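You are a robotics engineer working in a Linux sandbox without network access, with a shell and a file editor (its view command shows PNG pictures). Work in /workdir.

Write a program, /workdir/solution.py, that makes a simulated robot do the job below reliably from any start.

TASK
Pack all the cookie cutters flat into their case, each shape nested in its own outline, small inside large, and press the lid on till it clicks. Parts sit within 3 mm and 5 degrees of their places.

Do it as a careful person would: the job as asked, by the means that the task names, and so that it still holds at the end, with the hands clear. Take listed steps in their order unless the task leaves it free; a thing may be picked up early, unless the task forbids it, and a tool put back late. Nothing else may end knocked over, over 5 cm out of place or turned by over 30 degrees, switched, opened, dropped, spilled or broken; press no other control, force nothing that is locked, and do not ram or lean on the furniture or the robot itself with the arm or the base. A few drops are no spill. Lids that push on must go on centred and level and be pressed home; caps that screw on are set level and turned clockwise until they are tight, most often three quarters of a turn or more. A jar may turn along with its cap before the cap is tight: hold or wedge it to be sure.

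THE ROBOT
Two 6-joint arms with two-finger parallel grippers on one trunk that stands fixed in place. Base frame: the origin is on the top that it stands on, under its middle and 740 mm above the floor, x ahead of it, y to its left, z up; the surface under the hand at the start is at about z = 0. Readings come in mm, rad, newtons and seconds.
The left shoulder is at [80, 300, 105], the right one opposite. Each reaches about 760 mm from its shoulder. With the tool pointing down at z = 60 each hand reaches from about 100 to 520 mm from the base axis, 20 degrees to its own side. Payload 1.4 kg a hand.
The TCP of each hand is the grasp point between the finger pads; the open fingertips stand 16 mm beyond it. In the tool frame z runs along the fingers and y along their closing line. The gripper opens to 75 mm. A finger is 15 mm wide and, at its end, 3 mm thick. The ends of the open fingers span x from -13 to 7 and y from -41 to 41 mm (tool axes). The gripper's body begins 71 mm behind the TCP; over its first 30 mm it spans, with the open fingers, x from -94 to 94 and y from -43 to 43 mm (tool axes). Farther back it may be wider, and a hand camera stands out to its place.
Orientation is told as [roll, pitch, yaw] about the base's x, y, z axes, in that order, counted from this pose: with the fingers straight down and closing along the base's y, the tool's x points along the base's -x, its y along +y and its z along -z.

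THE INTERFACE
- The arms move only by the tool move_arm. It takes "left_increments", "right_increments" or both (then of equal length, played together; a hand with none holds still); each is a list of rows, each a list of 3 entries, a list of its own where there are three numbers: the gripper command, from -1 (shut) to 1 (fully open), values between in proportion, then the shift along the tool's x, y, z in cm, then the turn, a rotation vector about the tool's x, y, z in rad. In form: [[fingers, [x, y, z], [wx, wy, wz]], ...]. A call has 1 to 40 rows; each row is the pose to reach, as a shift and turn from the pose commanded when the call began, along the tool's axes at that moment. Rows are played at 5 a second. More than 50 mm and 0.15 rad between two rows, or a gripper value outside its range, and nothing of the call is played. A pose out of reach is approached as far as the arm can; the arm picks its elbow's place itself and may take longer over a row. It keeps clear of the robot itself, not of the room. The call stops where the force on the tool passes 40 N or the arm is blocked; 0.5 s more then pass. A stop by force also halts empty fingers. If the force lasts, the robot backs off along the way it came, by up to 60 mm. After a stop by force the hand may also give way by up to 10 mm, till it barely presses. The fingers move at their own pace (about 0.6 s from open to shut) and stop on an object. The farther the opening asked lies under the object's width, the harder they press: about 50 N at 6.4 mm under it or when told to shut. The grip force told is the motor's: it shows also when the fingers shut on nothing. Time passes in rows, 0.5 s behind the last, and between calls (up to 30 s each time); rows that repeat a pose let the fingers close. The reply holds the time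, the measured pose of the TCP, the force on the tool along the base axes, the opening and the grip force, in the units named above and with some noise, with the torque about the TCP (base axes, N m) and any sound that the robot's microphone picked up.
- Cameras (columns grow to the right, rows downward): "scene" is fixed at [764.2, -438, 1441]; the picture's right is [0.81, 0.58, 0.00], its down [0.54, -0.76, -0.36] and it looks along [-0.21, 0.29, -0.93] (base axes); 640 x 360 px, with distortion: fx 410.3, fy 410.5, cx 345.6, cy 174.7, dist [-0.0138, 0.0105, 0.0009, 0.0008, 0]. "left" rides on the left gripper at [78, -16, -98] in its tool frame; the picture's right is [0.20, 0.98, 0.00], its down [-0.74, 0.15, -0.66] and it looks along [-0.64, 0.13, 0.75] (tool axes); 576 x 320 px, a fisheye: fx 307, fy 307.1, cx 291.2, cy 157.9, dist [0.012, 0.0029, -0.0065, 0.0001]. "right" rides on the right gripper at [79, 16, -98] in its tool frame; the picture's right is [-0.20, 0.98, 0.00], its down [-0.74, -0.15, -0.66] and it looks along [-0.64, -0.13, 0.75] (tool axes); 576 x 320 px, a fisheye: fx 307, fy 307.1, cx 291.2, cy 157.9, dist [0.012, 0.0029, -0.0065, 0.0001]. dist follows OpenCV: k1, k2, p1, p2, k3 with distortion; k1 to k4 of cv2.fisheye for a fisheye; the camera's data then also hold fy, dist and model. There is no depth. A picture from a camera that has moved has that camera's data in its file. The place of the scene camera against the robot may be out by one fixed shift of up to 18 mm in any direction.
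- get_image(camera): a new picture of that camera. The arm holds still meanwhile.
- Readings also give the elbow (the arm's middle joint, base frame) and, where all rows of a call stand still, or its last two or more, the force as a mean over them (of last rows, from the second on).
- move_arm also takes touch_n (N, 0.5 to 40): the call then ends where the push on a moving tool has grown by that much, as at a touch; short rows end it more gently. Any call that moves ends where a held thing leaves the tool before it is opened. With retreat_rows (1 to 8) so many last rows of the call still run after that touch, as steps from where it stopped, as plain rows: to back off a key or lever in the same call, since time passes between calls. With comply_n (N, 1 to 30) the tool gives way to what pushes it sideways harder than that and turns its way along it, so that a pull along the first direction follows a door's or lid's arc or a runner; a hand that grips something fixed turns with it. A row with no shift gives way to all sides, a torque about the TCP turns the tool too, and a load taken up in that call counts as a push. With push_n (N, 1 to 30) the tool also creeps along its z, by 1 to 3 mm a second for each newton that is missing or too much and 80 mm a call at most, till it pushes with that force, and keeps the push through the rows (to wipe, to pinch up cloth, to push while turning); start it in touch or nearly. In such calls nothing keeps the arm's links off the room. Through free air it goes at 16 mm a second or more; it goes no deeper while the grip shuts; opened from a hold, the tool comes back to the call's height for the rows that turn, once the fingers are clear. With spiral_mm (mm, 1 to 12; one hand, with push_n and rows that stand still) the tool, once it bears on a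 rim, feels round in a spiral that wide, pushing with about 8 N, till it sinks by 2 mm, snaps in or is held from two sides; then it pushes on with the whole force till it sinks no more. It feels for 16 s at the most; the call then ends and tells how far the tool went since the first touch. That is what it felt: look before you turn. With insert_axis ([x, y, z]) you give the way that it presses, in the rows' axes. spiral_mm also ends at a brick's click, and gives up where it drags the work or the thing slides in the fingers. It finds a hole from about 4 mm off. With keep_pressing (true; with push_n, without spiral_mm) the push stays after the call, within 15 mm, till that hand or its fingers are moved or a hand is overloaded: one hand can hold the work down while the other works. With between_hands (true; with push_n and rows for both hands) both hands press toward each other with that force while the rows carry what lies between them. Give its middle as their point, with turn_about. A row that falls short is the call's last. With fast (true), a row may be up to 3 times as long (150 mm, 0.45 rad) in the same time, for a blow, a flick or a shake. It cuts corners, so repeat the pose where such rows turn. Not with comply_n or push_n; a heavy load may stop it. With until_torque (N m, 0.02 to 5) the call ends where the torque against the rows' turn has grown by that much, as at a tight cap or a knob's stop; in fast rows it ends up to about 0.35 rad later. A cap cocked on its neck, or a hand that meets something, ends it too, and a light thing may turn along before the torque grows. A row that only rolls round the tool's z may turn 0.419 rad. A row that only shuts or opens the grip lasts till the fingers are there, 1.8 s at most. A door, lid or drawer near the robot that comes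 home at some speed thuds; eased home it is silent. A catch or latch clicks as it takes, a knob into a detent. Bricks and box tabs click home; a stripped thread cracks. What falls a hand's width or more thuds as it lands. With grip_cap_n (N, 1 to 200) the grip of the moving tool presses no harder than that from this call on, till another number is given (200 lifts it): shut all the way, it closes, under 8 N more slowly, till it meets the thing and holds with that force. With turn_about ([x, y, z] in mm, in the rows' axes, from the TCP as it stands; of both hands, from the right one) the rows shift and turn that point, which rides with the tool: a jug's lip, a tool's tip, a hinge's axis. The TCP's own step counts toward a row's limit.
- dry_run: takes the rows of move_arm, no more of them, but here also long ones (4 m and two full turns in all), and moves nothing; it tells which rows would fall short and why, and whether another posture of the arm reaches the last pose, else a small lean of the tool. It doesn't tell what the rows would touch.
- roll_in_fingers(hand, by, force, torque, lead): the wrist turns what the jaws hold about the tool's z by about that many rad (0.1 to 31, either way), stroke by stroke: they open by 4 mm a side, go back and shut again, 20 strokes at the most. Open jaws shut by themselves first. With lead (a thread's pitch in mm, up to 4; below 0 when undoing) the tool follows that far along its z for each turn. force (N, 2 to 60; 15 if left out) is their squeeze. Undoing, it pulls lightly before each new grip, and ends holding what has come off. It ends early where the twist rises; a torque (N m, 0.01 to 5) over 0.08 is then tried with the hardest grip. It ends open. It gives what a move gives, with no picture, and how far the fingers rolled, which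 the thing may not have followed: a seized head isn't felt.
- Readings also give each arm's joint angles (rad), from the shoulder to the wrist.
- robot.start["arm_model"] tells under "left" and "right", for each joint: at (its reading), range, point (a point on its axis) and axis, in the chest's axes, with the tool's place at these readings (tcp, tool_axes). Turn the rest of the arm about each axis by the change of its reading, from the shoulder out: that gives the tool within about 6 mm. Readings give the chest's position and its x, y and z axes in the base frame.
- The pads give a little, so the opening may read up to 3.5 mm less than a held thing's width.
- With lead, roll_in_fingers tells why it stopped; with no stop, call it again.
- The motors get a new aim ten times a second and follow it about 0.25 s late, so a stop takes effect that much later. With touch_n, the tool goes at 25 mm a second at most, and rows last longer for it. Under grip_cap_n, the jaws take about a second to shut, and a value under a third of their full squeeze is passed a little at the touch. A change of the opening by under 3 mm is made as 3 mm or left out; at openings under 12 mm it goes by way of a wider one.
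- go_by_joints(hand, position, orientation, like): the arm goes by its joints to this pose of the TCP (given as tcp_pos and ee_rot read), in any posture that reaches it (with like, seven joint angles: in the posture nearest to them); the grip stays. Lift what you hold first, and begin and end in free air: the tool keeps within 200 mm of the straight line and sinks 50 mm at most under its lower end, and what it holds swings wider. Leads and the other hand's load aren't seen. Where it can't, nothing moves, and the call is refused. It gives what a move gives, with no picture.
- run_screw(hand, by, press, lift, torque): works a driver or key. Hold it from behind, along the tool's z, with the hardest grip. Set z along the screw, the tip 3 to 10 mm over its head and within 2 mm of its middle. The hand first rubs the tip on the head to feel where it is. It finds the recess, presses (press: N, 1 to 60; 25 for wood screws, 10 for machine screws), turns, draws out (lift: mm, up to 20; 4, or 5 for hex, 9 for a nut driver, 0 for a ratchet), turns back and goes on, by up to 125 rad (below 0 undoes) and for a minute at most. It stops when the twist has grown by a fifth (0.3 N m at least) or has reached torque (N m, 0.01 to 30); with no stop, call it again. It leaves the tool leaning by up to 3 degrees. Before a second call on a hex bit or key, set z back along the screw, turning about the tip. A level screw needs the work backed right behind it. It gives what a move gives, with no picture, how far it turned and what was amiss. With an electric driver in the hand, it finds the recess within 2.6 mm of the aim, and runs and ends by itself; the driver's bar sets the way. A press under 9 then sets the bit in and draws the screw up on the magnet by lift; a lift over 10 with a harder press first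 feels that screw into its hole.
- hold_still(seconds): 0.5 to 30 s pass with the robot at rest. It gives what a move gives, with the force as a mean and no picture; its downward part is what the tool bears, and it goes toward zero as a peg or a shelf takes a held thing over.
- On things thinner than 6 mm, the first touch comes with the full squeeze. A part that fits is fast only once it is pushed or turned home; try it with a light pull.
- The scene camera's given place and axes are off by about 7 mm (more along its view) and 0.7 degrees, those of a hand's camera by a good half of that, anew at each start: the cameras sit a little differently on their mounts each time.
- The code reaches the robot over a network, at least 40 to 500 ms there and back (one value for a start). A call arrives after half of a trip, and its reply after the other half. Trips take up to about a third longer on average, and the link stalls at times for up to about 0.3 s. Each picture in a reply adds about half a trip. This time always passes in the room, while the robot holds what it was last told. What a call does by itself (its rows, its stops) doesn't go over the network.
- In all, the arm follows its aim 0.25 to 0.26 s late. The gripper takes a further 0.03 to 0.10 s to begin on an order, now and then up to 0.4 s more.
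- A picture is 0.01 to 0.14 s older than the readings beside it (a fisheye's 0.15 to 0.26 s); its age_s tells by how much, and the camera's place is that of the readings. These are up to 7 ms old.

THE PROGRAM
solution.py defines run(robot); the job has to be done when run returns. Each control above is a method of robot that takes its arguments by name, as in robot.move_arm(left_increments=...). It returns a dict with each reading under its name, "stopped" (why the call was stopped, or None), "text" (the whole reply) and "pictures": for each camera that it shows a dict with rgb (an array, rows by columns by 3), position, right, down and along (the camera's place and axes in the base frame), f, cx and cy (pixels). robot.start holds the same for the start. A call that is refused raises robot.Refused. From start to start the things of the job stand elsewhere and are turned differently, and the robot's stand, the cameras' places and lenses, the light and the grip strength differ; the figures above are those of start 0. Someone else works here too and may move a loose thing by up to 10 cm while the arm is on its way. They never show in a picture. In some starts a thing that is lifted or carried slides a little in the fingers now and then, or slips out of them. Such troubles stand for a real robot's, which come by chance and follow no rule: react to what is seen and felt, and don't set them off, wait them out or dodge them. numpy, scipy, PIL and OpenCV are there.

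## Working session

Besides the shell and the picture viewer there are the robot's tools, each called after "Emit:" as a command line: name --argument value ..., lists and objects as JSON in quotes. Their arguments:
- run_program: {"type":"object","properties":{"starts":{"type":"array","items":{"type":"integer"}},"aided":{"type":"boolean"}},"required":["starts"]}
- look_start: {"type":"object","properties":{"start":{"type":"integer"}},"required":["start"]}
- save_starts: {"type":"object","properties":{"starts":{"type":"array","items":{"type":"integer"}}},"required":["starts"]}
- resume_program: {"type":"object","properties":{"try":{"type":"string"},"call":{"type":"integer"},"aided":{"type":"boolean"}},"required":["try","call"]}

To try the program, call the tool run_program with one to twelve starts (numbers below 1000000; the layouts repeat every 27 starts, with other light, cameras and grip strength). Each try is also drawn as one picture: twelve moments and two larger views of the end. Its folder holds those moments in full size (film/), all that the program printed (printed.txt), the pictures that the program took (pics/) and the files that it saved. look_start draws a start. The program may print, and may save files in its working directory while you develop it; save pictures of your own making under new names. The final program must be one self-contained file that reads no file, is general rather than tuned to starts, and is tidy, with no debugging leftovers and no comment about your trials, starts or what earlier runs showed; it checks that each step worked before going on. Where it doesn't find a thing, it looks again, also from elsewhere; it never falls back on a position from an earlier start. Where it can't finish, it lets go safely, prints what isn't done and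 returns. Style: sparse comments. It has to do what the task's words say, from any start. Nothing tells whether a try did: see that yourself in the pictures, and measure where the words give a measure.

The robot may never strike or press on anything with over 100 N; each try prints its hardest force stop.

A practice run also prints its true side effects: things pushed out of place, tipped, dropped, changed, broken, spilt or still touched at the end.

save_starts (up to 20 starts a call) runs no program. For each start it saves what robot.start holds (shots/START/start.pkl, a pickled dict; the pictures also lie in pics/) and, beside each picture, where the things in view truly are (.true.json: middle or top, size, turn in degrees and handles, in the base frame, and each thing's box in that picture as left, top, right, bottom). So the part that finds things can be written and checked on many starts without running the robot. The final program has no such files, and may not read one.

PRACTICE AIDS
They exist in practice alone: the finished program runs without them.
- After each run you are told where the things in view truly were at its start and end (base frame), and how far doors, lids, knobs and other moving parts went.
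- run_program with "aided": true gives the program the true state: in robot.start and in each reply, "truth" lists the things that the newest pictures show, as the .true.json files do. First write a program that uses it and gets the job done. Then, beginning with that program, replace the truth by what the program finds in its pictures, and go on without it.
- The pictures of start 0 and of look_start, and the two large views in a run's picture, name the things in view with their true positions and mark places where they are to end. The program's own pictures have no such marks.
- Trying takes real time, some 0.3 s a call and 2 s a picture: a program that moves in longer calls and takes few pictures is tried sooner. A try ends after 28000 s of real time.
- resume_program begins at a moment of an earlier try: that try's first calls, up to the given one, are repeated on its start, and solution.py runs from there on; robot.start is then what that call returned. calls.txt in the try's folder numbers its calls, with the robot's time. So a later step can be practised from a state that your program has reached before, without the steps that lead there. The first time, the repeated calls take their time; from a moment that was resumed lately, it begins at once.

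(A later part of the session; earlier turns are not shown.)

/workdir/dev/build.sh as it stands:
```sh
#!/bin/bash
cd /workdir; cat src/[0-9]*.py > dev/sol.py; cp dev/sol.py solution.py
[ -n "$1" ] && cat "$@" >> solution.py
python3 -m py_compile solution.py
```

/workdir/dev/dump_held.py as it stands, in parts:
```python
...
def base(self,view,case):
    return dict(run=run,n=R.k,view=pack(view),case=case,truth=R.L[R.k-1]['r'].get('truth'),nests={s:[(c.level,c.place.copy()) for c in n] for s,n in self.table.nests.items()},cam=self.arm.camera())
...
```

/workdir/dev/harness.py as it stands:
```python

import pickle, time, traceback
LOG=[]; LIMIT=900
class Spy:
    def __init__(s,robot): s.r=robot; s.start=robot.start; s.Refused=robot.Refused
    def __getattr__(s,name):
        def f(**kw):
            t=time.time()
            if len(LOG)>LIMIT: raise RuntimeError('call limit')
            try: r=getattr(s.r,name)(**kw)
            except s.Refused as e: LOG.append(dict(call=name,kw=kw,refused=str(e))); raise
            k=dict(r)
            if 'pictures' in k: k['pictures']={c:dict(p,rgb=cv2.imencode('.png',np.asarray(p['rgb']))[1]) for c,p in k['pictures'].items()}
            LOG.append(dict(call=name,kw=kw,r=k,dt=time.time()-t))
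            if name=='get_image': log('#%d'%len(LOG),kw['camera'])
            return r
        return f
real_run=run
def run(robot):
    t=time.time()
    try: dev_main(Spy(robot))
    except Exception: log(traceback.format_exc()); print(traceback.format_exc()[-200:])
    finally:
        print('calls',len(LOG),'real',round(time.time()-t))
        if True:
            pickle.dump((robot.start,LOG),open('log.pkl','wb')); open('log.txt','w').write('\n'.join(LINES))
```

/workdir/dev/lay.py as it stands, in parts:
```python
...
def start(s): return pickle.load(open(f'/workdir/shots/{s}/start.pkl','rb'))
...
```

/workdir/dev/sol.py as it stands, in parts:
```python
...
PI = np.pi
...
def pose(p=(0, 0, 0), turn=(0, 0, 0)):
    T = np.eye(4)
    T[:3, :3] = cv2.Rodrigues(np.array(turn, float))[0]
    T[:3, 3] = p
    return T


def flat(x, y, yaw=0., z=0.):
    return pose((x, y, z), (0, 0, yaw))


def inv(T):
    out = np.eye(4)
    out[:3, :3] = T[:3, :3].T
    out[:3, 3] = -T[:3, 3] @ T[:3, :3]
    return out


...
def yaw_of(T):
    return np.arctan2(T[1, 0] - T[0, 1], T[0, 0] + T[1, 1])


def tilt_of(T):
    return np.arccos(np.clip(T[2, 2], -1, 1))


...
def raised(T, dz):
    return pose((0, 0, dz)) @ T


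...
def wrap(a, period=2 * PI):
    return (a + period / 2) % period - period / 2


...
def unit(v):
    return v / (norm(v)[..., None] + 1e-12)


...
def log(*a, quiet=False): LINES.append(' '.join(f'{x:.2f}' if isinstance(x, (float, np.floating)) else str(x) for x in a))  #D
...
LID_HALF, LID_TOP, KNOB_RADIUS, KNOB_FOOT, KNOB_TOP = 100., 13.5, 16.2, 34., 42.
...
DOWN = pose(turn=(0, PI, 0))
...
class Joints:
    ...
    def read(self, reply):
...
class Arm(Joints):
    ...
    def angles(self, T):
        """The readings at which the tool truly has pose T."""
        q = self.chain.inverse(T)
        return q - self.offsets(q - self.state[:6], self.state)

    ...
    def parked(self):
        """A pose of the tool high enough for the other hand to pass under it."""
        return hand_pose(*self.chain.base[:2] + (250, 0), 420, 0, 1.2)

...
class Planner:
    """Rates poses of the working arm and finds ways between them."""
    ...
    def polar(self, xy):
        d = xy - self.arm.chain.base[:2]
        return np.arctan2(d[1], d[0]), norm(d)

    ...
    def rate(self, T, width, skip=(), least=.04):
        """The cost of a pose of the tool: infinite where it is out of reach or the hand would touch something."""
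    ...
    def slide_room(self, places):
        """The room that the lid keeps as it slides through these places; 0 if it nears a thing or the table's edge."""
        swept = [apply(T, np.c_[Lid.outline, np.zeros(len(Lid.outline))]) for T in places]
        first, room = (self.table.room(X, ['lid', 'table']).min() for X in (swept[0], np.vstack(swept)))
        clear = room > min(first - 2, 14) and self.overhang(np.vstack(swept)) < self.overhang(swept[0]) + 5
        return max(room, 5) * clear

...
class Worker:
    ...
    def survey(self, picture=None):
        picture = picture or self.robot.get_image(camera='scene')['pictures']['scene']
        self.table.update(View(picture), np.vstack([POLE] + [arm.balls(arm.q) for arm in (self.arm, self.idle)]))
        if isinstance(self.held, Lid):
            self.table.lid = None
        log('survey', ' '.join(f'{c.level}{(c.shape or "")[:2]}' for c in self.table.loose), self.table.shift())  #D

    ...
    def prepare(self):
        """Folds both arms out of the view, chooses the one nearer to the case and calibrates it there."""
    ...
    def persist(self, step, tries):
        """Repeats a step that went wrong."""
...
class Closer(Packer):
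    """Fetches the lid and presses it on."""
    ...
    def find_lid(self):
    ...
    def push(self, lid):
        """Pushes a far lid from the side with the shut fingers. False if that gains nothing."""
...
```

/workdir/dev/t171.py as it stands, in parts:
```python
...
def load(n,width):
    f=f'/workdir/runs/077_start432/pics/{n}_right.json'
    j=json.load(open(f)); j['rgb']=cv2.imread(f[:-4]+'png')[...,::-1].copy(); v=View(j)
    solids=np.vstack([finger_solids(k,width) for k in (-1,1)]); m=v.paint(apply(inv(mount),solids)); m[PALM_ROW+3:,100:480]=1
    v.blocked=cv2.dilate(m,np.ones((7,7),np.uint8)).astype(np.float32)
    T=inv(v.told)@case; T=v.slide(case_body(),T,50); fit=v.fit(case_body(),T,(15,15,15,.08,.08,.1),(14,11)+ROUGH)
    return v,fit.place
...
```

```bash
cd /workdir && cat dev/ed.py; sed -n '215,330p' src/62_plan.py
```

```text
def sub(f,a,b,n=1):
    f='/workdir/src/'+f; s=open(f).read(); assert s.count(a)>=1,(f,a); open(f,'w').write(s.replace(a,b) if n==0 else s.replace(a,b,n))
def between(f,a,b,new):
    """replaces from the start of a up to the start of b"""
    f='/workdir/src/'+f; s=open(f).read(); i=s.index(a); j=s.index(b,i) if b else len(s); open(f,'w').write(s[:i]+new+s[j:])
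    def under(self, cutter, place):
        """The cutter and what it surrounds at that place."""
        inside = [c for c in self.loose if c.level > cutter.level and norm((c.place - place)[:2, 3]) < 8]
        in_pocket = norm((place - self.case @ self.seat(cutter.shape))[:2, 3]) < 8
        return [cutter] + inside + [cutter.shape] * int(in_pocket)

    def room(self, X, skip=()):
        """How far points stay from the table and from the things on it."""
        z = X[:, 2]
        discs = [(*c.place[:2, 3], c.radius, c.place[2, 3] + HEIGHT) for c in self.loose if c not in skip]
        discs += [(*(self.case @ nest[-1].place)[:2, 3], nest[-1].radius, CASE_FLOOR + HEIGHT)
                  for shape, nest in self.nests.items() if nest and shape not in skip]
        room = z + 1000 * ('table' in skip)
        if 'case' not in skip:
            out = np.abs(apply(inv(self.case), X)[:, :2]).max(1) - CASE_HALF
            walls, floor = np.maximum(np.abs(out + 1.5) - 1.5, z - CASE_RIM), np.maximum(out, z - CASE_RIDGE + 2)
            room = np.min([room, walls, floor], 0)
        if self.lid is not None and 'lid' not in skip:
            out = np.abs(apply(inv(self.lid), X)[:, :2]).max(1) - LID_HALF
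            room = np.minimum(room, np.maximum(out, z - self.lid[2, 3] - LID_TOP))
            if 'knob' not in skip:
                discs.append((*self.lid[:2, 3], KNOB_RADIUS, self.lid[2, 3] + KNOB_TOP))
        if discs:
            x, y, radius, top = np.array(discs).T
            room = np.minimum(room, np.maximum(np.hypot(X[:, :1] - x, X[:, 1:2] - y) - radius, X[:, 2:] - top).min(1))
        return room


class Planner:
    """Rates poses of the working arm and finds ways between them."""

    def __init__(self, arm, idle, table):
        self.arm, self.idle, self.table = arm, idle, table
        self.shunned = []
        self.carry()

    def carry(self, thing=None, grasp=np.eye(4)):
        """Plans with a thing in the fingers. A lid travels higher, since its corner drops far if it slides."""
        outline = np.zeros((0, 2)) if thing is None else thing.outline
        self.load = np.c_[apply(grasp, np.c_[outline, outline[:, 0] * 0]), outline[:, 0] * 0 + 5]
        self.with_lid = isinstance(thing, Lid)
        self.travel_height = 74. if self.with_lid else 52.

    def polar(self, xy):
        d = xy - self.arm.chain.base[:2]
        return np.arctan2(d[1], d[0]), norm(d)

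    def points(self, T, width):
        P = np.vstack([hand_points(self.arm.side, round(width)), self.load])
        return apply(T, P[:, :3]), P[:, 3]

    def foot_room(self, X):
        """How far points stay from the working arm's foot."""
        off = X - self.arm.chain.base * [1, 1, 0]
        column = np.maximum(norm(off[:, :2]) - 45, X[:, 2] - 150)
        return np.minimum(column, np.maximum((np.abs(off[:, :2]) - [36, 100]).max(1), X[:, 2] - 20))

    def tall_room(self, X):
        """How far points stay from the pole and the other arm, also on their way up."""
        idle = self.idle.balls(self.idle.q) + [0, 0, 0, 14]
        tall = np.vstack([POLE, idle, idle[::2] - [0, 0, 45, 0]])
        tall = tall[norm(tall[:, :3] - X[0]) < 480]
        return (norm(X[:, None] - tall[:, :3]) - tall[:, 3]).min(1, initial=200)

    def clear_of_robot(self, q, X, want):
        """How far the arm, with these points of its hand, stays from the rest of the robot."""
        P = np.vstack([np.c_[X, want][want > 4], self.arm.balls(q).reshape(7, 7, 4)[:, 2:4].reshape(-1, 4)])
        return min((self.tall_room(P[:, :3]) - P[:, 3]).min(), (self.foot_room(X) - want).min())

    def clearance(self, q):
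        return self.clear_of_robot(q, *self.points(self.arm.tool(q), 75))

    def rate(self, T, width, skip=(), least=.04):
        """The cost of a pose of the tool: infinite where it is out of reach or the hand would touch something."""
        margin = self.arm.margin(T)
        if margin < least:
            return np.inf
        q, (X, want) = self.arm.angles(T), self.points(T, width)
        hand = slice(len(X) - len(self.load))
        room, clear = (self.table.room(X[hand], skip) - want[hand]).min(), self.clear_of_robot(q, X, want)
        if min(room, clear) < 0:
            return np.inf
        stretch = ramp(FOREARM_BEND - q[2], -.7, -.2)
        failures = sum(norm(T[:3, 3] - S[:3, 3]) < 25 and gap(T, S)[1] < .35 for S in self.shunned)
        return (2 * ramp(-margin, -.25, 0) ** 2 + 3 * stretch ** 2 + 2 / (1 + room) + 4 * ramp(-clear, -32, 0) ** 2
                + self.overhang(X) / 20 + 2 * failures)

    def rate_fine(self, T, width, skip):
        """The cost of a pose for fine work, which a stretched elbow spoils."""
        return self.rate(T, width, skip) + np.interp(self.arm.angles(T)[2], (.6, .9, 1.4), (9, 3, 0))

    def rate_in_view(self, T, width, skip):
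        """The cost of a pose at which the camera has to see what stands between the fingers."""
        cost, sight_line = self.rate(T, width, skip), apply(T, np.linspace(self.arm.seat[:3, 3], PAD[:3, 3], 24)[:17])
        return cost + 6 * (cost < np.inf and self.table.room(sight_line, skip).min() < 2)

    def overhang(self, X):
        """How far points stand out beyond the table's edge, where there may be a wall."""
        return self.table.overhang[cell(X[:, :2])].max()

    def lifted(self, q, rise):
        """Straight up. A stretched elbow stays as it is, and the hand leans a little instead."""
        chain, goal = self.arm.chain, raised(self.arm.tool(q), rise)
        if q[2] > FOREARM_BEND + .9:
            up = self.arm.angles(goal)
            if chain.margin(up) > .03:
                return up
        up = q.copy()
        for _ in range(2):
            miss = (inv(self.arm.tool(up)) @ goal)[:3, 3]
            up[[1, 3]] += np.linalg.lstsq(chain.jacobian(up)[:3, [1, 3]], miss, rcond=None)[0]
            up[3] = min(up[3], chain.high[3] - .02)
        return up

    def lowest(self, q):
        X, want = self.points(self.arm.tool(q), self.arm.width)
```

```bash
cd /workdir && cat > dev/m21.py <<'E'
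LIMIT=150
def lid_pushes(self, place):
    def distance(place):
        return self.polar(place[:2, 3])[1]

    def tool(spot, side, clear):
        swing, reach = self.polar(spot[:2, 3])
        turn = np.clip(wrap(yaw_of(spot) - side * (PI / 2 - .05) - swing), -.4, .4)
        tilt = np.interp(reach + 110 * turn ** 2, (500, 700, 758, 772), (.05, .8, 1.12, 1.2))
        return (flat(*spot[:2, 3], swing + turn, 5) @ pose((0, -side * (6 + clear), 0), (0, -tilt, 0))
                @ DOWN @ flat(0, 0, side * PI / 2, -16))

    strokes, swing = [], self.polar(place[:2, 3])[0]
    for face, lever in itertools.product(np.arange(4) * PI / 2, (65, 50, 35, 15, 0)):
        side = np.sign(np.sin(yaw_of(place) + face - swing))
        spot, places = flat(0, 0, face) @ flat(-LID_HALF, side * lever), [place]
        force = unit(np.array([1, .35 * side]))
        step = flat(0, 0, face) @ flat(*10 * force, -10 * (LID_HALF * force[1] + side * lever * force[0]) / 135 ** 2) @ flat(0, 0, -face)
        for _ in range(9):
            places = places + [places[-1] @ step]
            strokes.append((distance(places[-1]) + len(places) / 2 + lever / 10, places, spot, side, lever))
    for _, places, spot, side, lever in sorted(strokes, key=lambda stroke: stroke[0]):
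        if distance(places[-1]) < distance(place) - 4 and self.slide_room(places):
            poses = [tool(place @ spot, side, 16)] + [tool(T @ spot, side, -6) for T in places]
            if all(self.rate(raised(T, 3), 0, ['lid'] * (k > 0), .025) < np.inf for k, T in enumerate(poses)):
                log('STROKE', side, lever, len(places), distance(places[-1]) - distance(place), np.degrees(yaw_of(inv(place) @ places[-1])), 'tilt', tilt_of(poses[1] @ DOWN))
                yield poses, places[-1]
Planner.lid_pushes=lid_pushes
def dev_main(robot):
    P=Closer(robot)
    P.prepare(); P.table.loose=[]; P.table.list_cutters=lambda spots:None
    def step():
        lid=P.find_lid(); t=[t for t in P.arm.reply.get('truth',[]) if 'lid' in t['name']]; R=P.plan.polar(lid.place[:2,3])[1]
        log('LIDAT',P.arm.side,lid.place[:2,3],R,np.degrees(wrap(yaw_of(lid.place)-P.plan.polar(lid.place[:2,3])[0],PI/2)),[(x['centre'],x['yaw']) for x in t])
        print(round(R),end=' ')
        return R>715 and P.push(lid)
    for k in range(6):
        if not P.persist(step,2): break
E
dev/build.sh dev/harness.py dev/m21.py
```

```text
(no output)
```

Emit:
run_program --starts '[469,54,26,30,39,459,462,234]' --aided true

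```text
start 469: the program ran to its end; ended at 52 s after 34 calls; force stops 0; side effects: none; picture: runs/085_start469/film.png
truly, at the start (base frame, mm): large star cutter middle [237.0, 108.0, 11.0], turned -69.0 degrees; medium star cutter middle [253.0, -218.0, 11.0], turned -123.0 degrees; small star cutter middle [430.0, 23.0, 11.0], turned -77.0 degrees; large heart cutter middle [543.0, -349.0, 11.0], turned -152.0 degrees; medium heart cutter middle [513.0, -69.0, 11.0], turned 150.0 degrees; small heart cutter middle [566.0, 0.0, 11.0], turned 61.0 degrees; large round cutter middle [734.0, -546.0, 11.0], turned 82.0 degrees; medium round cutter middle [299.0, -389.0, 11.0], turned 68.0 degrees; small round cutter middle [435.0, -495.0, 11.0], turned 180.0 degrees; tiny round cutter middle [302.0, -92.0, 11.0], turned 95.0 degrees; large square cutter middle [363.0, -335.0, 11.0], turned 63.0 degrees; medium square cutter middle [143.0, -267.0, 11.0], turned 49.0 degrees; small square cutter middle [373.0, -12.0, 11.0], turned -151.0 degrees; cutter case lid middle [791.0, -276.0, 21.0], turned 71.0 degrees; cookie cutter case middle [438.0, -198.0, 18.0], turned -45.0 degrees
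truly, at the end (base frame, mm): large star cutter middle [237.0, 108.0, 11.0], turned -69.0 degrees; medium star cutter middle [253.0, -218.0, 11.0], turned -123.0 degrees; small star cutter middle [430.0, 23.0, 11.0], turned -77.0 degrees; large heart cutter middle [543.0, -349.0, 11.0], turned -152.0 degrees; medium heart cutter middle [513.0, -69.0, 11.0], turned 150.0 degrees; small heart cutter middle [566.0, 0.0, 11.0], turned 61.0 degrees; large round cutter middle [734.0, -546.0, 11.0], turned 82.0 degrees; medium round cutter middle [299.0, -389.0, 11.0], turned 68.0 degrees; small round cutter middle [435.0, -495.0, 11.0], turned 180.0 degrees; tiny round cutter middle [302.0, -92.0, 11.0], turned 95.0 degrees; large square cutter middle [363.0, -335.0, 11.0], turned 63.0 degrees; medium square cutter middle [143.0, -267.0, 11.0], turned 49.0 degrees; small square cutter middle [373.0, -12.0, 11.0], turned -151.0 degrees; cutter case lid middle [791.0, -276.0, 21.0], turned 71.0 degrees; cookie cutter case middle [438.0, -198.0, 18.0], turned -45.0 degrees
756 calls 34 real 49

start 54: the program ran to its end; ended at 61 s after 33 calls; force stops 0; side effects: none; picture: runs/085_start54/film.png
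truly, at the start (base frame, mm): large star cutter middle [208.0, 167.0, 11.0], turned 174.0 degrees; medium star cutter middle [325.0, -356.0, 11.0], turned -27.0 degrees; small star cutter middle [585.0, -144.0, 11.0], turned -52.0 degrees; large heart cutter middle [501.0, -429.0, 11.0], turned -73.0 degrees; medium heart cutter middle [331.0, -25.0, 11.0], turned 37.0 degrees; small heart cutter middle [649.0, -197.0, 11.0], turned -175.0 degrees; large round cutter middle [610.0, -498.0, 11.0], turned -43.0 degrees; medium round cutter middle [231.0, -176.0, 11.0], turned -63.0 degrees; small round cutter middle [622.0, -373.0, 11.0], turned -83.0 degrees; tiny round cutter middle [184.0, -65.0, 11.0], turned -57.0 degrees; large square cutter middle [708.0, -286.0, 11.0], turned -104.0 degrees; medium square cutter middle [106.0, -161.0, 11.0], turned -46.0 degrees; small square cutter middle [299.0, -119.0, 11.0], turned 46.0 degrees; cutter case lid middle [805.0, -118.0, 21.0], turned 120.0 degrees; cookie cutter case middle [438.0, -198.0, 18.0], turned -45.0 degrees
truly, at the end (base frame, mm): large star cutter middle [208.0, 167.0, 11.0], turned 174.0 degrees; medium star cutter middle [325.0, -356.0, 11.0], turned -27.0 degrees; small star cutter middle [585.0, -144.0, 11.0], turned -52.0 degrees; large heart cutter middle [501.0, -429.0, 11.0], turned -73.0 degrees; medium heart cutter middle [331.0, -25.0, 11.0], turned 37.0 degrees; small heart cutter middle [649.0, -197.0, 11.0], turned -175.0 degrees; large round cutter middle [610.0, -498.0, 11.0], turned -43.0 degrees; medium round cutter middle [231.0, -176.0, 11.0], turned -63.0 degrees; small round cutter middle [622.0, -373.0, 11.0], turned -83.0 degrees; tiny round cutter middle [184.0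, -65.0, 11.0], turned -57.0 degrees; large square cutter middle [708.0, -286.0, 11.0], turned -104.0 degrees; medium square cutter middle [106.0, -161.0, 11.0], turned -46.0 degrees; small square cutter middle [299.0, -119.0, 11.0], turned 46.0 degrees; cutter case lid middle [805.0, -118.0, 21.0], turned 120.0 degrees; cookie cutter case middle [438.0, -198.0, 18.0], turned -45.0 degrees
786 calls 33 real 53

start 26: the program ran to its end; ended at 56 s after 34 calls; force stops 0; side effects: none; picture: runs/085_start26/film.png
truly, at the start (base frame, mm): large star cutter middle [348.0, 142.0, 11.0], turned 92.0 degrees; medium star cutter middle [158.0, 75.0, 11.0], turned 21.0 degrees; small star cutter middle [270.0, 58.0, 11.0], turned -72.0 degrees; large heart cutter middle [250.0, -274.0, 11.0], turned -102.0 degrees; medium heart cutter middle [426.0, 33.0, 11.0], turned -79.0 degrees; small heart cutter middle [444.0, -326.0, 11.0], turned -53.0 degrees; large round cutter middle [556.0, -519.0, 11.0], turned 99.0 degrees; medium round cutter middle [192.0, -182.0, 11.0], turned 169.0 degrees; small round cutter middle [546.0, -220.0, 11.0], turned -104.0 degrees; tiny round cutter middle [304.0, 250.0, 11.0], turned -39.0 degrees; large square cutter middle [472.0, -454.0, 11.0], turned -85.0 degrees; medium square cutter middle [181.0, -72.0, 11.0], turned -140.0 degrees; small square cutter middle [143.0, 189.0, 11.0], turned 92.0 degrees; cutter case lid middle [809.0, -181.0, 21.0], turned 135.0 degrees; cookie cutter case middle [368.0, -127.0, 18.0], turned -45.0 degrees
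truly, at the end (base frame, mm): large star cutter middle [348.0, 142.0, 11.0], turned 92.0 degrees; medium star cutter middle [158.0, 75.0, 11.0], turned 21.0 degrees; small star cutter middle [270.0, 58.0, 11.0], turned -72.0 degrees; large heart cutter middle [250.0, -274.0, 11.0], turned -102.0 degrees; medium heart cutter middle [426.0, 33.0, 11.0], turned -79.0 degrees; small heart cutter middle [444.0, -326.0, 11.0], turned -53.0 degrees; large round cutter middle [556.0, -519.0, 11.0], turned 99.0 degrees; medium round cutter middle [192.0, -182.0, 11.0], turned 169.0 degrees; small round cutter middle [546.0, -220.0, 11.0], turned -104.0 degrees; tiny round cutter middle [304.0, 250.0, 11.0], turned -39.0 degrees; large square cutter middle [472.0, -454.0, 11.0], turned -85.0 degrees; medium square cutter middle [181.0, -72.0, 11.0], turned -140.0 degrees; small square cutter middle [143.0, 189.0, 11.0], turned 92.0 degrees; cutter case lid middle [809.0, -181.0, 21.0], turned 135.0 degrees; cookie cutter case middle [368.0, -127.0, 18.0], turned -45.0 degrees
766 calls 34 real 51

start 30: the program ran to its end; ended at 60 s after 33 calls; force stops 0; side effects: none; picture: runs/085_start30/film.png
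truly, at the start (base frame, mm): large star cutter middle [362.0, 130.0, 11.0], turned 155.0 degrees; medium star cutter middle [127.0, -39.0, 11.0], turned -95.0 degrees; small star cutter middle [327.0, -364.0, 11.0], turned 94.0 degrees; large heart cutter middle [425.0, -616.0, 11.0], turned -151.0 degrees; medium heart cutter middle [245.0, -151.0, 11.0], turned -132.0 degrees; small heart cutter middle [498.0, -462.0, 11.0], turned -113.0 degrees; large round cutter middle [788.0, -521.0, 11.0], turned 0.0 degrees; medium round cutter middle [206.0, -248.0, 11.0], turned -38.0 degrees; small round cutter middle [753.0, -373.0, 11.0], turned -32.0 degrees; tiny round cutter middle [228.0, -63.0, 11.0], turned -61.0 degrees; large square cutter middle [278.0, -294.0, 11.0], turned 119.0 degrees; medium square cutter middle [425.0, 10.0, 11.0], turned -146.0 degrees; small square cutter middle [485.0, -52.0, 11.0], turned -9.0 degrees; cutter case lid middle [807.0, -121.0, 21.0], turned 89.0 degrees; cookie cutter case middle [438.0, -198.0, 18.0], turned -45.0 degrees
truly, at the end (base frame, mm): large star cutter middle [362.0, 130.0, 11.0], turned 155.0 degrees; medium star cutter middle [127.0, -39.0, 11.0], turned -95.0 degrees; small star cutter middle [327.0, -364.0, 11.0], turned 94.0 degrees; large heart cutter middle [425.0, -616.0, 11.0], turned -151.0 degrees; medium heart cutter middle [245.0, -151.0, 11.0], turned -132.0 degrees; small heart cutter middle [498.0, -462.0, 11.0], turned -113.0 degrees; large round cutter middle [788.0, -521.0, 11.0], turned 0.0 degrees; medium round cutter middle [206.0, -248.0, 11.0], turned -38.0 degrees; small round cutter middle [753.0, -373.0, 11.0], turned -32.0 degrees; tiny round cutter middle [228.0,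 -63.0, 11.0], turned -61.0 degrees; medium square cutter middle [425.0, 10.0, 11.0], turned -146.0 degrees; small square cutter middle [485.0, -52.0, 11.0], turned -9.0 degrees; cutter case lid middle [807.0, -121.0, 21.0], turned 89.0 degrees; cookie cutter case middle [438.0, -198.0, 18.0], turned -45.0 degrees
772 calls 33 real 54

start 39: the program ran to its end; ended at 62 s after 34 calls; force stops 0; side effects: none; picture: runs/085_start39/film.png
truly, at the start (base frame, mm): large star cutter middle [79.0, 87.0, 11.0], turned 55.0 degrees; medium star cutter middle [258.0, -111.0, 11.0], turned 136.0 degrees; small star cutter middle [325.0, -291.0, 11.0], turned 30.0 degrees; large heart cutter middle [557.0, -379.0, 11.0], turned -95.0 degrees; medium heart cutter middle [358.0, 10.0, 11.0], turned 119.0 degrees; small heart cutter middle [255.0, -262.0, 11.0], turned 175.0 degrees; large round cutter middle [660.0, -302.0, 11.0], turned 62.0 degrees; medium round cutter middle [388.0, 137.0, 11.0], turned 54.0 degrees; small round cutter middle [276.0, -344.0, 11.0], turned -43.0 degrees; tiny round cutter middle [252.0, 64.0, 11.0], turned -25.0 degrees; large square cutter middle [554.0, -38.0, 11.0], turned 83.0 degrees; medium square cutter middle [148.0, -106.0, 11.0], turned 109.0 degrees; small square cutter middle [481.0, 102.0, 11.0], turned -112.0 degrees; cutter case lid middle [798.0, -156.0, 21.0], turned 43.0 degrees; cookie cutter case middle [438.0, -198.0, 18.0], turned -45.0 degrees
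truly, at the end (base frame, mm): large star cutter middle [79.0, 87.0, 11.0], turned 55.0 degrees; medium star cutter middle [258.0, -111.0, 11.0], turned 136.0 degrees; large heart cutter middle [557.0, -379.0, 11.0], turned -95.0 degrees; medium heart cutter middle [358.0, 10.0, 11.0], turned 119.0 degrees; small heart cutter middle [255.0, -262.0, 11.0], turned 175.0 degrees; large round cutter middle [660.0, -302.0, 11.0], turned 62.0 degrees; medium round cutter middle [388.0, 137.0, 11.0], turned 54.0 degrees; tiny round cutter middle [252.0, 64.0, 11.0], turned -25.0 degrees; large square cutter middle [554.0, -38.0, 11.0], turned 83.0 degrees; medium square cutter middle [148.0, -106.0, 11.0], turned 109.0 degrees; small square cutter middle [481.0, 102.0, 11.0], turned -112.0 degrees; cutter case lid middle [798.0, -156.0, 21.0], turned 43.0 degrees; cookie cutter case middle [438.0, -198.0, 18.0], turned -45.0 degrees
747 calls 34 real 54

start 459: the program ran to its end; ended at 60 s after 33 calls; force stops 0; side effects: none; picture: runs/085_start459/film.png
truly, at the start (base frame, mm): large star cutter middle [208.0, 167.0, 11.0], turned 174.0 degrees; medium star cutter middle [325.0, -356.0, 11.0], turned -27.0 degrees; small star cutter middle [585.0, -144.0, 11.0], turned -52.0 degrees; large heart cutter middle [501.0, -429.0, 11.0], turned -73.0 degrees; medium heart cutter middle [331.0, -25.0, 11.0], turned 37.0 degrees; small heart cutter middle [649.0, -197.0, 11.0], turned -175.0 degrees; large round cutter middle [610.0, -498.0, 11.0], turned -43.0 degrees; medium round cutter middle [231.0, -176.0, 11.0], turned -63.0 degrees; small round cutter middle [622.0, -373.0, 11.0], turned -83.0 degrees; tiny round cutter middle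 [184.0, -65.0, 11.0], turned -57.0 degrees; large square cutter middle [708.0, -286.0, 11.0], turned -104.0 degrees; medium square cutter middle [106.0, -161.0, 11.0], turned -46.0 degrees; small square cutter middle [299.0, -119.0, 11.0], turned 46.0 degrees; cutter case lid middle [805.0, -118.0, 21.0], turned 120.0 degrees; cookie cutter case middle [438.0, -198.0, 18.0], turned -45.0 degrees
truly, at the end (base frame, mm): large star cutter middle [208.0, 167.0, 11.0], turned 174.0 degrees; medium star cutter middle [325.0, -356.0, 11.0], turned -27.0 degrees; small star cutter middle [585.0, -144.0, 11.0], turned -52.0 degrees; large heart cutter middle [501.0, -429.0, 11.0], turned -73.0 degrees; medium heart cutter middle [331.0, -25.0, 11.0], turned 37.0 degrees; small heart cutter middle [649.0, -197.0, 11.0], turned -175.0 degrees; large round cutter middle [610.0, -498.0, 11.0], turned -43.0 degrees; medium round cutter middle [231.0, -176.0, 11.0], turned -63.0 degrees; small round cutter middle [622.0, -373.0, 11.0], turned -83.0 degrees; tiny round cutter middle [184.0, -65.0, 11.0], turned -57.0 degrees; large square cutter middle [708.0, -286.0, 11.0], turned -104.0 degrees; medium square cutter middle [106.0, -161.0, 11.0], turned -46.0 degrees; small square cutter middle [299.0, -119.0, 11.0], turned 46.0 degrees; cutter case lid middle [805.0, -118.0, 21.0], turned 120.0 degrees; cookie cutter case middle [438.0, -198.0, 18.0], turned -45.0 degrees
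786 calls 33 real 53

start 462: the program ran to its end; ended at 54 s after 34 calls; force stops 0; side effects: none; picture: runs/085_start462/film.png
truly, at the start (base frame, mm): large star cutter middle [362.0, 130.0, 11.0], turned 155.0 degrees; medium star cutter middle [127.0, -39.0, 11.0], turned -95.0 degrees; small star cutter middle [327.0, -364.0, 11.0], turned 94.0 degrees; large heart cutter middle [425.0, -616.0, 11.0], turned -151.0 degrees; medium heart cutter middle [245.0, -151.0, 11.0], turned -132.0 degrees; small heart cutter middle [498.0, -462.0, 11.0], turned -113.0 degrees; large round cutter middle [788.0, -521.0, 11.0], turned 0.0 degrees; medium round cutter middle [206.0, -248.0, 11.0], turned -38.0 degrees; small round cutter middle [753.0, -373.0, 11.0], turned -32.0 degrees; tiny round cutter middle [228.0, -63.0, 11.0], turned -61.0 degrees; large square cutter middle [278.0, -294.0, 11.0], turned 119.0 degrees; medium square cutter middle [425.0, 10.0, 11.0], turned -146.0 degrees; small square cutter middle [485.0, -52.0, 11.0], turned -9.0 degrees; cutter case lid middle [807.0, -121.0, 21.0], turned 89.0 degrees; cookie cutter case middle [438.0, -198.0, 18.0], turned -45.0 degrees
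truly, at the end (base frame, mm): large star cutter middle [362.0, 130.0, 11.0], turned 155.0 degrees; medium star cutter middle [127.0, -39.0, 11.0], turned -95.0 degrees; small star cutter middle [327.0, -364.0, 11.0], turned 94.0 degrees; large heart cutter middle [425.0, -616.0, 11.0], turned -151.0 degrees; medium heart cutter middle [245.0, -151.0, 11.0], turned -132.0 degrees; small heart cutter middle [498.0, -462.0, 11.0], turned -113.0 degrees; large round cutter middle [788.0, -521.0, 11.0], turned 0.0 degrees; medium round cutter middle [206.0, -248.0, 11.0], turned -38.0 degrees; small round cutter middle [753.0, -373.0, 11.0], turned -32.0 degrees; tiny round cutter middle [228.0, -63.0, 11.0], turned -61.0 degrees; medium square cutter middle [425.0, 10.0, 11.0], turned -146.0 degrees; small square cutter middle [485.0, -52.0, 11.0], turned -9.0 degrees; cutter case lid middle [807.0, -121.0, 21.0], turned 89.0 degrees; cookie cutter case middle [438.0, -198.0, 18.0], turned -45.0 degrees
771 calls 34 real 48

start 234: the program ran to its end; ended at 48 s after 33 calls; force stops 0; side effects: none; picture: runs/085_start234/film.png
truly, at the start (base frame, mm): large star cutter middle [231.0, 137.0, 11.0], turned 44.0 degrees; medium star cutter middle [278.0, -13.0, 11.0], turned -159.0 degrees; small star cutter middle [176.0, -198.0, 11.0], turned -86.0 degrees; large heart cutter middle [472.0, -417.0, 11.0], turned -52.0 degrees; medium heart cutter middle [195.0, -97.0, 11.0], turned 177.0 degrees; small heart cutter middle [345.0, -386.0, 11.0], turned 53.0 degrees; large round cutter middle [398.0, -620.0, 11.0], turned -126.0 degrees; medium round cutter middle [531.0, -85.0, 11.0], turned 167.0 degrees; small round cutter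 middle [642.0, -481.0, 11.0], turned 45.0 degrees; tiny round cutter middle [105.0, 20.0, 11.0], turned 124.0 degrees; large square cutter middle [526.0, -490.0, 11.0], turned 63.0 degrees; medium square cutter middle [242.0, -342.0, 11.0], turned 175.0 degrees; small square cutter middle [407.0, -18.0, 11.0], turned -28.0 degrees; cutter case lid middle [733.0, -230.0, 21.0], turned -120.0 degrees; cookie cutter case middle [403.0, -233.0, 18.0], turned -45.0 degrees
truly, at the end (base frame, mm): large star cutter middle [231.0, 137.0, 11.0], turned 44.0 degrees; medium star cutter middle [278.0, -13.0, 11.0], turned -159.0 degrees; small star cutter middle [176.0, -198.0, 11.0], turned -86.0 degrees; large heart cutter middle [472.0, -417.0, 11.0], turned -52.0 degrees; medium heart cutter middle [195.0, -97.0, 11.0], turned 177.0 degrees; small heart cutter middle [345.0, -386.0, 11.0], turned 53.0 degrees; large round cutter middle [398.0, -620.0, 11.0], turned -126.0 degrees; medium round cutter middle [531.0, -85.0, 11.0], turned 167.0 degrees; small round cutter middle [642.0, -481.0, 11.0], turned 45.0 degrees; tiny round cutter middle [105.0, 20.0, 11.0], turned 124.0 degrees; large square cutter middle [526.0, -490.0, 11.0], turned 63.0 degrees; medium square cutter middle [242.0, -342.0, 11.0], turned 175.0 degrees; small square cutter middle [407.0, -18.0, 11.0], turned -28.0 degrees; cutter case lid middle [733.0, -230.0, 21.0], turned -120.0 degrees; cookie cutter case middle [403.0, -233.0, 18.0], turned -45.0 degrees
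670 calls 33 real 46
```

```bash
cd /workdir && cp dev/final_082.py solution.py && cd dev && cat > t182.py <<'E'
import pickle
from sol import *
st=pickle.load(open('/workdir/shots/10/start.pkl','rb'))
class R: start=st
W=Closer(R()); W.arm,W.idle=W.idle,W.arm; W.survey(st['pictures']['scene']); W.idle.q=W.idle.angles(W.idle.parked())
W.table.loose=[]; plan=Planner(W.arm,W.idle,W.table); base=W.arm.chain.base[:2]; print(base)
def tool(spot, side, clear, clip, tilt,z=5):
    swing, reach = plan.polar(spot[:2, 3])
    turn = np.clip(wrap(yaw_of(spot) - side * (PI / 2 - .05) - swing), -clip, clip)
    return (flat(*spot[:2, 3], swing + turn, z) @ pose((0, -side * (6 + clear), 0), (0, -tilt, 0)) @ DOWN @ flat(0, 0, side * PI / 2, -16))
for Rr in (760,780):
  for al in (-10,0,10,20,30):
    place=flat(base[0]+Rr,base[1],np.radians(al)); W.table.lid=place
    for clip in (0,.2,.4):
        out=[]
        for lever in (86,75,65,50,35):
            spot=flat(0,0,PI/2)@flat(-100,lever)
            ok=[t for t in np.arange(.6,1.4,.04) if all(plan.rate(raised(tool(place@spot,1,c,clip,t),3),0,sk,.025)<np.inf for c,sk in ((16,[]),(-6,['lid'])))]
            out.append(f"{plan.polar((place@spot)[:2,3])[1]:.0f}:"+(f"{ok[0]:.2f}-{ok[-1]:.2f}" if ok else '    -    '))
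        print(Rr,al,clip,*out)
E
python3 t182.py
```

```text
[  60.1 -299.8]
760 -10 0 663:0.64-1.12 674:0.68-1.12 684:0.72-1.12 699:0.76-1.12 714:0.84-1.12
760 -10 0.2 663:0.64-1.12 674:0.68-1.12 684:0.72-1.12 699:0.80-1.12 714:0.84-1.12
760 -10 0.4 663:0.64-1.12 674:0.68-1.12 684:0.72-1.12 699:0.80-1.12 714:0.84-1.12
760 0 0 681:0.72-1.12 692:0.76-1.12 702:0.80-1.12 717:0.88-1.12 732:0.96-1.08
760 0 0.2 681:0.80-1.12 692:0.84-1.12 702:0.88-1.12 717:0.96-1.12 732:1.08-1.12
760 0 0.4 681:0.80-1.12 692:0.84-1.12 702:0.88-1.12 717:0.96-1.12 732:1.08-1.12
760 10 0 702:0.80-1.12 712:0.84-1.12 722:0.88-1.04 736:0.96-1.08 750:1.04-1.08
760 10 0.2 702:0.88-1.12 712:0.96-1.12 722:1.00-1.12 736:1.12-1.12 750:    -    
760 10 0.4 702:1.08-1.12 712:1.12-1.12 722:    -     736:    -     750:    -    
760 20 0 724:0.92-1.12 734:    -     742:    -     755:    -     769:    -    
760 20 0.2 724:1.04-1.12 734:1.08-1.12 742:    -     755:    -     769:    -    
760 20 0.4 724:    -     734:    -     742:    -     755:    -     769:    -    
760 30 0 747:1.04-1.12 755:    -     763:    -     775:    -     787:    -    
760 30 0.2 747:    -     755:    -     763:    -     775:    -     787:    -    
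760 30 0.4 747:    -     755:    -     763:    -     775:    -     787:    -    
780 -10 0 683:0.72-1.12 694:0.76-1.12 704:0.80-1.12 719:0.88-1.12 734:0.96-1.12
780 -10 0.2 683:0.72-1.12 694:0.76-1.12 704:0.80-1.12 719:0.88-1.12 734:0.96-1.12
780 -10 0.4 683:0.72-1.12 694:0.76-1.12 704:0.80-1.12 719:0.88-1.12 734:0.96-1.12
780 0 0 701:0.80-1.12 712:0.84-1.12 722:0.88-1.12 737:0.96-1.12 752:1.08-1.08
780 0 0.2 701:0.88-1.12 712:0.96-1.12 722:1.00-1.12 737:1.12-1.12 752:    -    
780 0 0.4 701:0.88-1.12 712:0.96-1.12 722:1.00-1.12 737:1.12-1.12 752:    -    
780 10 0 722:0.88-1.12 732:0.96-1.12 742:1.00-1.12 756:1.08-1.08 770:    -    
780 10 0.2 722:1.00-1.12 732:1.08-1.12 742:    -     756:    -     770:    -    
780 10 0.4 722:    -     732:    -     742:    -     756:    -     770:    -    
780 20 0 744:1.00-1.12 753:    -     762:    -     775:    -     788:    -    
780 20 0.2 744:    -     753:    -     762:    -     775:    -     788:    -    
780 20 0.4 744:    -     753:    -     762:    -     775:    -     788:    -    
780 30 0 767:    -     775:    -     783:    -     795:    -     806:    -    
780 30 0.2 767:    -     775:    -     783:    -     795:    -     806:    -    
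780 30 0.4 767:    -     775:    -     783:    -     795:    -     806:    -    
```

```bash
cd /workdir && python3 - <<'E'
s=open('dev/m21.py').read()
s=s.replace("""        turn = np.clip(wrap(yaw_of(spot) - side * (PI / 2 - .05) - swing), -.4, .4)
        tilt = np.interp(reach + 110 * turn ** 2, (500, 700, 758, 772), (.05, .8, 1.12, 1.2))
""","""        most = np.interp(reach, (700, 742), (.3, 0))
        turn = np.clip(wrap(yaw_of(spot) - side * (PI / 2 - .05) - swing), -most, most)
        tilt = np.interp(reach + 90 * abs(turn), (500, 700, 758), (.05, .82, 1.12))
""").replace("(65, 50, 35, 15, 0)","(86, 76, 65, 50, 35, 15)").replace("lever / 10,","lever / 4,").replace("R>715","R>700")
open('dev/m21.py','w').write(s)
E
dev/build.sh dev/harness.py dev/m21.py
```

```text
(no output)
```

Emit:
run_program --starts '[469,54,30,462]' --aided true

```text
start 469: the program ran to its end; ended at 259 s after 126 calls; force stops 0; side effects: none; picture: runs/086_start469/film.png
truly, at the start (base frame, mm): large star cutter middle [237.0, 108.0, 11.0], turned -69.0 degrees; medium star cutter middle [253.0, -218.0, 11.0], turned -123.0 degrees; small star cutter middle [430.0, 23.0, 11.0], turned -77.0 degrees; large heart cutter middle [543.0, -349.0, 11.0], turned -152.0 degrees; medium heart cutter middle [513.0, -69.0, 11.0], turned 150.0 degrees; small heart cutter middle [566.0, 0.0, 11.0], turned 61.0 degrees; large round cutter middle [734.0, -546.0, 11.0], turned 82.0 degrees; medium round cutter middle [299.0, -389.0, 11.0], turned 68.0 degrees; small round cutter middle [435.0, -495.0, 11.0], turned 180.0 degrees; tiny round cutter middle [302.0, -92.0, 11.0], turned 95.0 degrees; large square cutter middle [363.0, -335.0, 11.0],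 turned 63.0 degrees; medium square cutter middle [143.0, -267.0, 11.0], turned 49.0 degrees; small square cutter middle [373.0, -12.0, 11.0], turned -151.0 degrees; cutter case lid middle [791.0, -276.0, 21.0], turned 71.0 degrees; cookie cutter case middle [438.0, -198.0, 18.0], turned -45.0 degrees
truly, at the end (base frame, mm): large star cutter middle [237.0, 108.0, 11.0], turned -69.0 degrees; medium star cutter middle [253.0, -218.0, 11.0], turned -123.0 degrees; small star cutter middle [430.0, 23.0, 11.0], turned -77.0 degrees; large heart cutter middle [543.0, -349.0, 11.0], turned -152.0 degrees; medium heart cutter middle [513.0, -69.0, 11.0], turned 150.0 degrees; small heart cutter middle [566.0, 0.0, 11.0], turned 61.0 degrees; large round cutter middle [744.0, -543.0, 11.0], turned 89.0 degrees; medium round cutter middle [299.0, -389.0, 11.0], turned 68.0 degrees; small round cutter middle [435.0, -495.0, 11.0], turned 180.0 degrees; tiny round cutter middle [302.0, -92.0, 11.0], turned 95.0 degrees; large square cutter middle [363.0, -335.0, 11.0], turned 63.0 degrees; medium square cutter middle [143.0, -267.0, 11.0], turned 49.0 degrees; small square cutter middle [373.0, -12.0, 11.0], turned -151.0 degrees; cutter case lid middle [797.0, -385.0, 21.0], turned 97.0 degrees; cookie cutter case middle [438.0, -198.0, 18.0], turned -45.0 degrees
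756 745 751 754 Looking again: the lid is not where it was.
751 760 calls 126 real 247

start 54: the program ran to its end; ended at 293 s after 121 calls; force stops 0; side effects: none; picture: runs/086_start54/film.png
truly, at the start (base frame, mm): large star cutter middle [208.0, 167.0, 11.0], turned 174.0 degrees; medium star cutter middle [325.0, -356.0, 11.0], turned -27.0 degrees; small star cutter middle [585.0, -144.0, 11.0], turned -52.0 degrees; large heart cutter middle [501.0, -429.0, 11.0], turned -73.0 degrees; medium heart cutter middle [331.0, -25.0, 11.0], turned 37.0 degrees; small heart cutter middle [649.0, -197.0, 11.0], turned -175.0 degrees; large round cutter middle [610.0, -498.0, 11.0], turned -43.0 degrees; medium round cutter middle [231.0, -176.0, 11.0], turned -63.0 degrees; small round cutter middle [622.0, -373.0, 11.0], turned -83.0 degrees; tiny round cutter middle [184.0, -65.0, 11.0], turned -57.0 degrees; large square cutter middle [708.0, -286.0, 11.0], turned -104.0 degrees; medium square cutter middle [106.0, -161.0, 11.0], turned -46.0 degrees; small square cutter middle [299.0, -119.0, 11.0], turned 46.0 degrees; cutter case lid middle [805.0, -118.0, 21.0], turned 120.0 degrees; cookie cutter case middle [438.0, -198.0, 18.0], turned -45.0 degrees
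truly, at the end (base frame, mm): large star cutter middle [208.0, 167.0, 11.0], turned 174.0 degrees; small star cutter middle [585.0, -144.0, 11.0], turned -52.0 degrees; large heart cutter middle [501.0, -429.0, 11.0], turned -73.0 degrees; medium heart cutter middle [331.0, -25.0, 11.0], turned 37.0 degrees; small heart cutter middle [640.0, -192.0, 11.0], turned -171.0 degrees; large round cutter middle [610.0, -498.0, 11.0], turned -43.0 degrees; medium round cutter middle [231.0, -176.0, 11.0], turned -63.0 degrees; small round cutter middle [622.0, -373.0, 11.0], turned -83.0 degrees; tiny round cutter middle [184.0, -65.0, 11.0], turned -57.0 degrees; large square cutter middle [637.0, -242.0, 11.0], turned -64.0 degrees; medium square cutter middle [106.0, -161.0, 11.0], turned -46.0 degrees; small square cutter middle [299.0, -119.0, 11.0], turned 46.0 degrees; cutter case lid middle [805.0, -52.0, 21.0], turned 100.0 degrees; cookie cutter case middle [438.0, -198.0, 18.0], turned -45.0 degrees
787 781 783 794 802 795 calls 121 real 278

start 30: the program ran to its end; ended at 261 s after 115 calls; force stops 0; side effects: none; picture: runs/086_start30/film.png
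truly, at the start (base frame, mm): large star cutter middle [362.0, 130.0, 11.0], turned 155.0 degrees; medium star cutter middle [127.0, -39.0, 11.0], turned -95.0 degrees; small star cutter middle [327.0, -364.0, 11.0], turned 94.0 degrees; large heart cutter middle [425.0, -616.0, 11.0], turned -151.0 degrees; medium heart cutter middle [245.0, -151.0, 11.0], turned -132.0 degrees; small heart cutter middle [498.0, -462.0, 11.0], turned -113.0 degrees; large round cutter middle [788.0, -521.0, 11.0], turned 0.0 degrees; medium round cutter middle [206.0, -248.0, 11.0], turned -38.0 degrees; small round cutter middle [753.0, -373.0, 11.0], turned -32.0 degrees; tiny round cutter middle [228.0, -63.0, 11.0], turned -61.0 degrees; large square cutter middle [278.0, -294.0, 11.0], turned 119.0 degrees; medium square cutter middle [425.0, 10.0, 11.0], turned -146.0 degrees; small square cutter middle [485.0, -52.0, 11.0], turned -9.0 degrees; cutter case lid middle [807.0, -121.0, 21.0], turned 89.0 degrees; cookie cutter case middle [438.0, -198.0, 18.0], turned -45.0 degrees
truly, at the end (base frame, mm): large star cutter middle [362.0, 130.0, 11.0], turned 155.0 degrees; medium star cutter middle [127.0, -39.0, 11.0], turned -95.0 degrees; large heart cutter middle [425.0, -616.0, 11.0], turned -151.0 degrees; medium heart cutter middle [245.0, -151.0, 11.0], turned -132.0 degrees; small heart cutter middle [498.0, -462.0, 11.0], turned -113.0 degrees; large round cutter middle [788.0, -521.0, 11.0], turned 0.0 degrees; medium round cutter middle [206.0, -248.0, 11.0], turned -38.0 degrees; small round cutter middle [666.0, -230.0, 11.0], turned -20.0 degrees; tiny round cutter middle [228.0, -63.0, 11.0], turned -61.0 degrees; large square cutter middle [278.0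, -294.0, 11.0], turned 119.0 degrees; medium square cutter middle [425.0, 10.0, 11.0], turned -146.0 degrees; small square cutter middle [485.0, -52.0, 11.0], turned -9.0 degrees; cutter case lid middle [834.0, -123.0, 21.0], turned 89.0 degrees; cookie cutter case middle [438.0, -198.0, 18.0], turned -45.0 degrees
772 782 778 773 782 791 calls 115 real 246

start 462: the program ran to its end; ended at 276 s after 135 calls; force stops 0; side effects: none; picture: runs/086_start462/film.png
truly, at the start (base frame, mm): large star cutter middle [362.0, 130.0, 11.0], turned 155.0 degrees; medium star cutter middle [127.0, -39.0, 11.0], turned -95.0 degrees; small star cutter middle [327.0, -364.0, 11.0], turned 94.0 degrees; large heart cutter middle [425.0, -616.0, 11.0], turned -151.0 degrees; medium heart cutter middle [245.0, -151.0, 11.0], turned -132.0 degrees; small heart cutter middle [498.0, -462.0, 11.0], turned -113.0 degrees; large round cutter middle [788.0, -521.0, 11.0], turned 0.0 degrees; medium round cutter middle [206.0, -248.0, 11.0], turned -38.0 degrees; small round cutter middle [753.0, -373.0, 11.0], turned -32.0 degrees; tiny round cutter middle [228.0, -63.0, 11.0], turned -61.0 degrees; large square cutter middle [278.0, -294.0, 11.0], turned 119.0 degrees; medium square cutter middle [425.0, 10.0, 11.0], turned -146.0 degrees; small square cutter middle [485.0, -52.0, 11.0], turned -9.0 degrees; cutter case lid middle [807.0, -121.0, 21.0], turned 89.0 degrees; cookie cutter case middle [438.0, -198.0, 18.0], turned -45.0 degrees
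truly, at the end (base frame, mm): large star cutter middle [362.0, 130.0, 11.0], turned 155.0 degrees; medium star cutter middle [127.0, -39.0, 11.0], turned -95.0 degrees; small star cutter middle [327.0, -364.0, 11.0], turned 94.0 degrees; large heart cutter middle [425.0, -616.0, 11.0], turned -151.0 degrees; medium heart cutter middle [245.0, -151.0, 11.0], turned -132.0 degrees; small heart cutter middle [498.0, -462.0, 11.0], turned -113.0 degrees; large round cutter middle [788.0, -521.0, 11.0], turned 0.0 degrees; medium round cutter middle [206.0, -248.0, 11.0], turned -38.0 degrees; small round cutter middle [754.0, -367.0, 11.0], turned -29.0 degrees; tiny round cutter middle [228.0, -63.0, 11.0], turned -61.0 degrees; medium square cutter middle [425.0, 10.0, 11.0], turned -146.0 degrees; small square cutter middle [485.0, -52.0, 11.0], turned -9.0 degrees; cutter case lid middle [842.0, -137.0, 21.0], turned 97.0 degrees; cookie cutter case middle [438.0, -198.0, 18.0], turned -45.0 degrees
772 774 Looking again: the lid is not where it was.
774 782 787 797 calls 135 real 266
```

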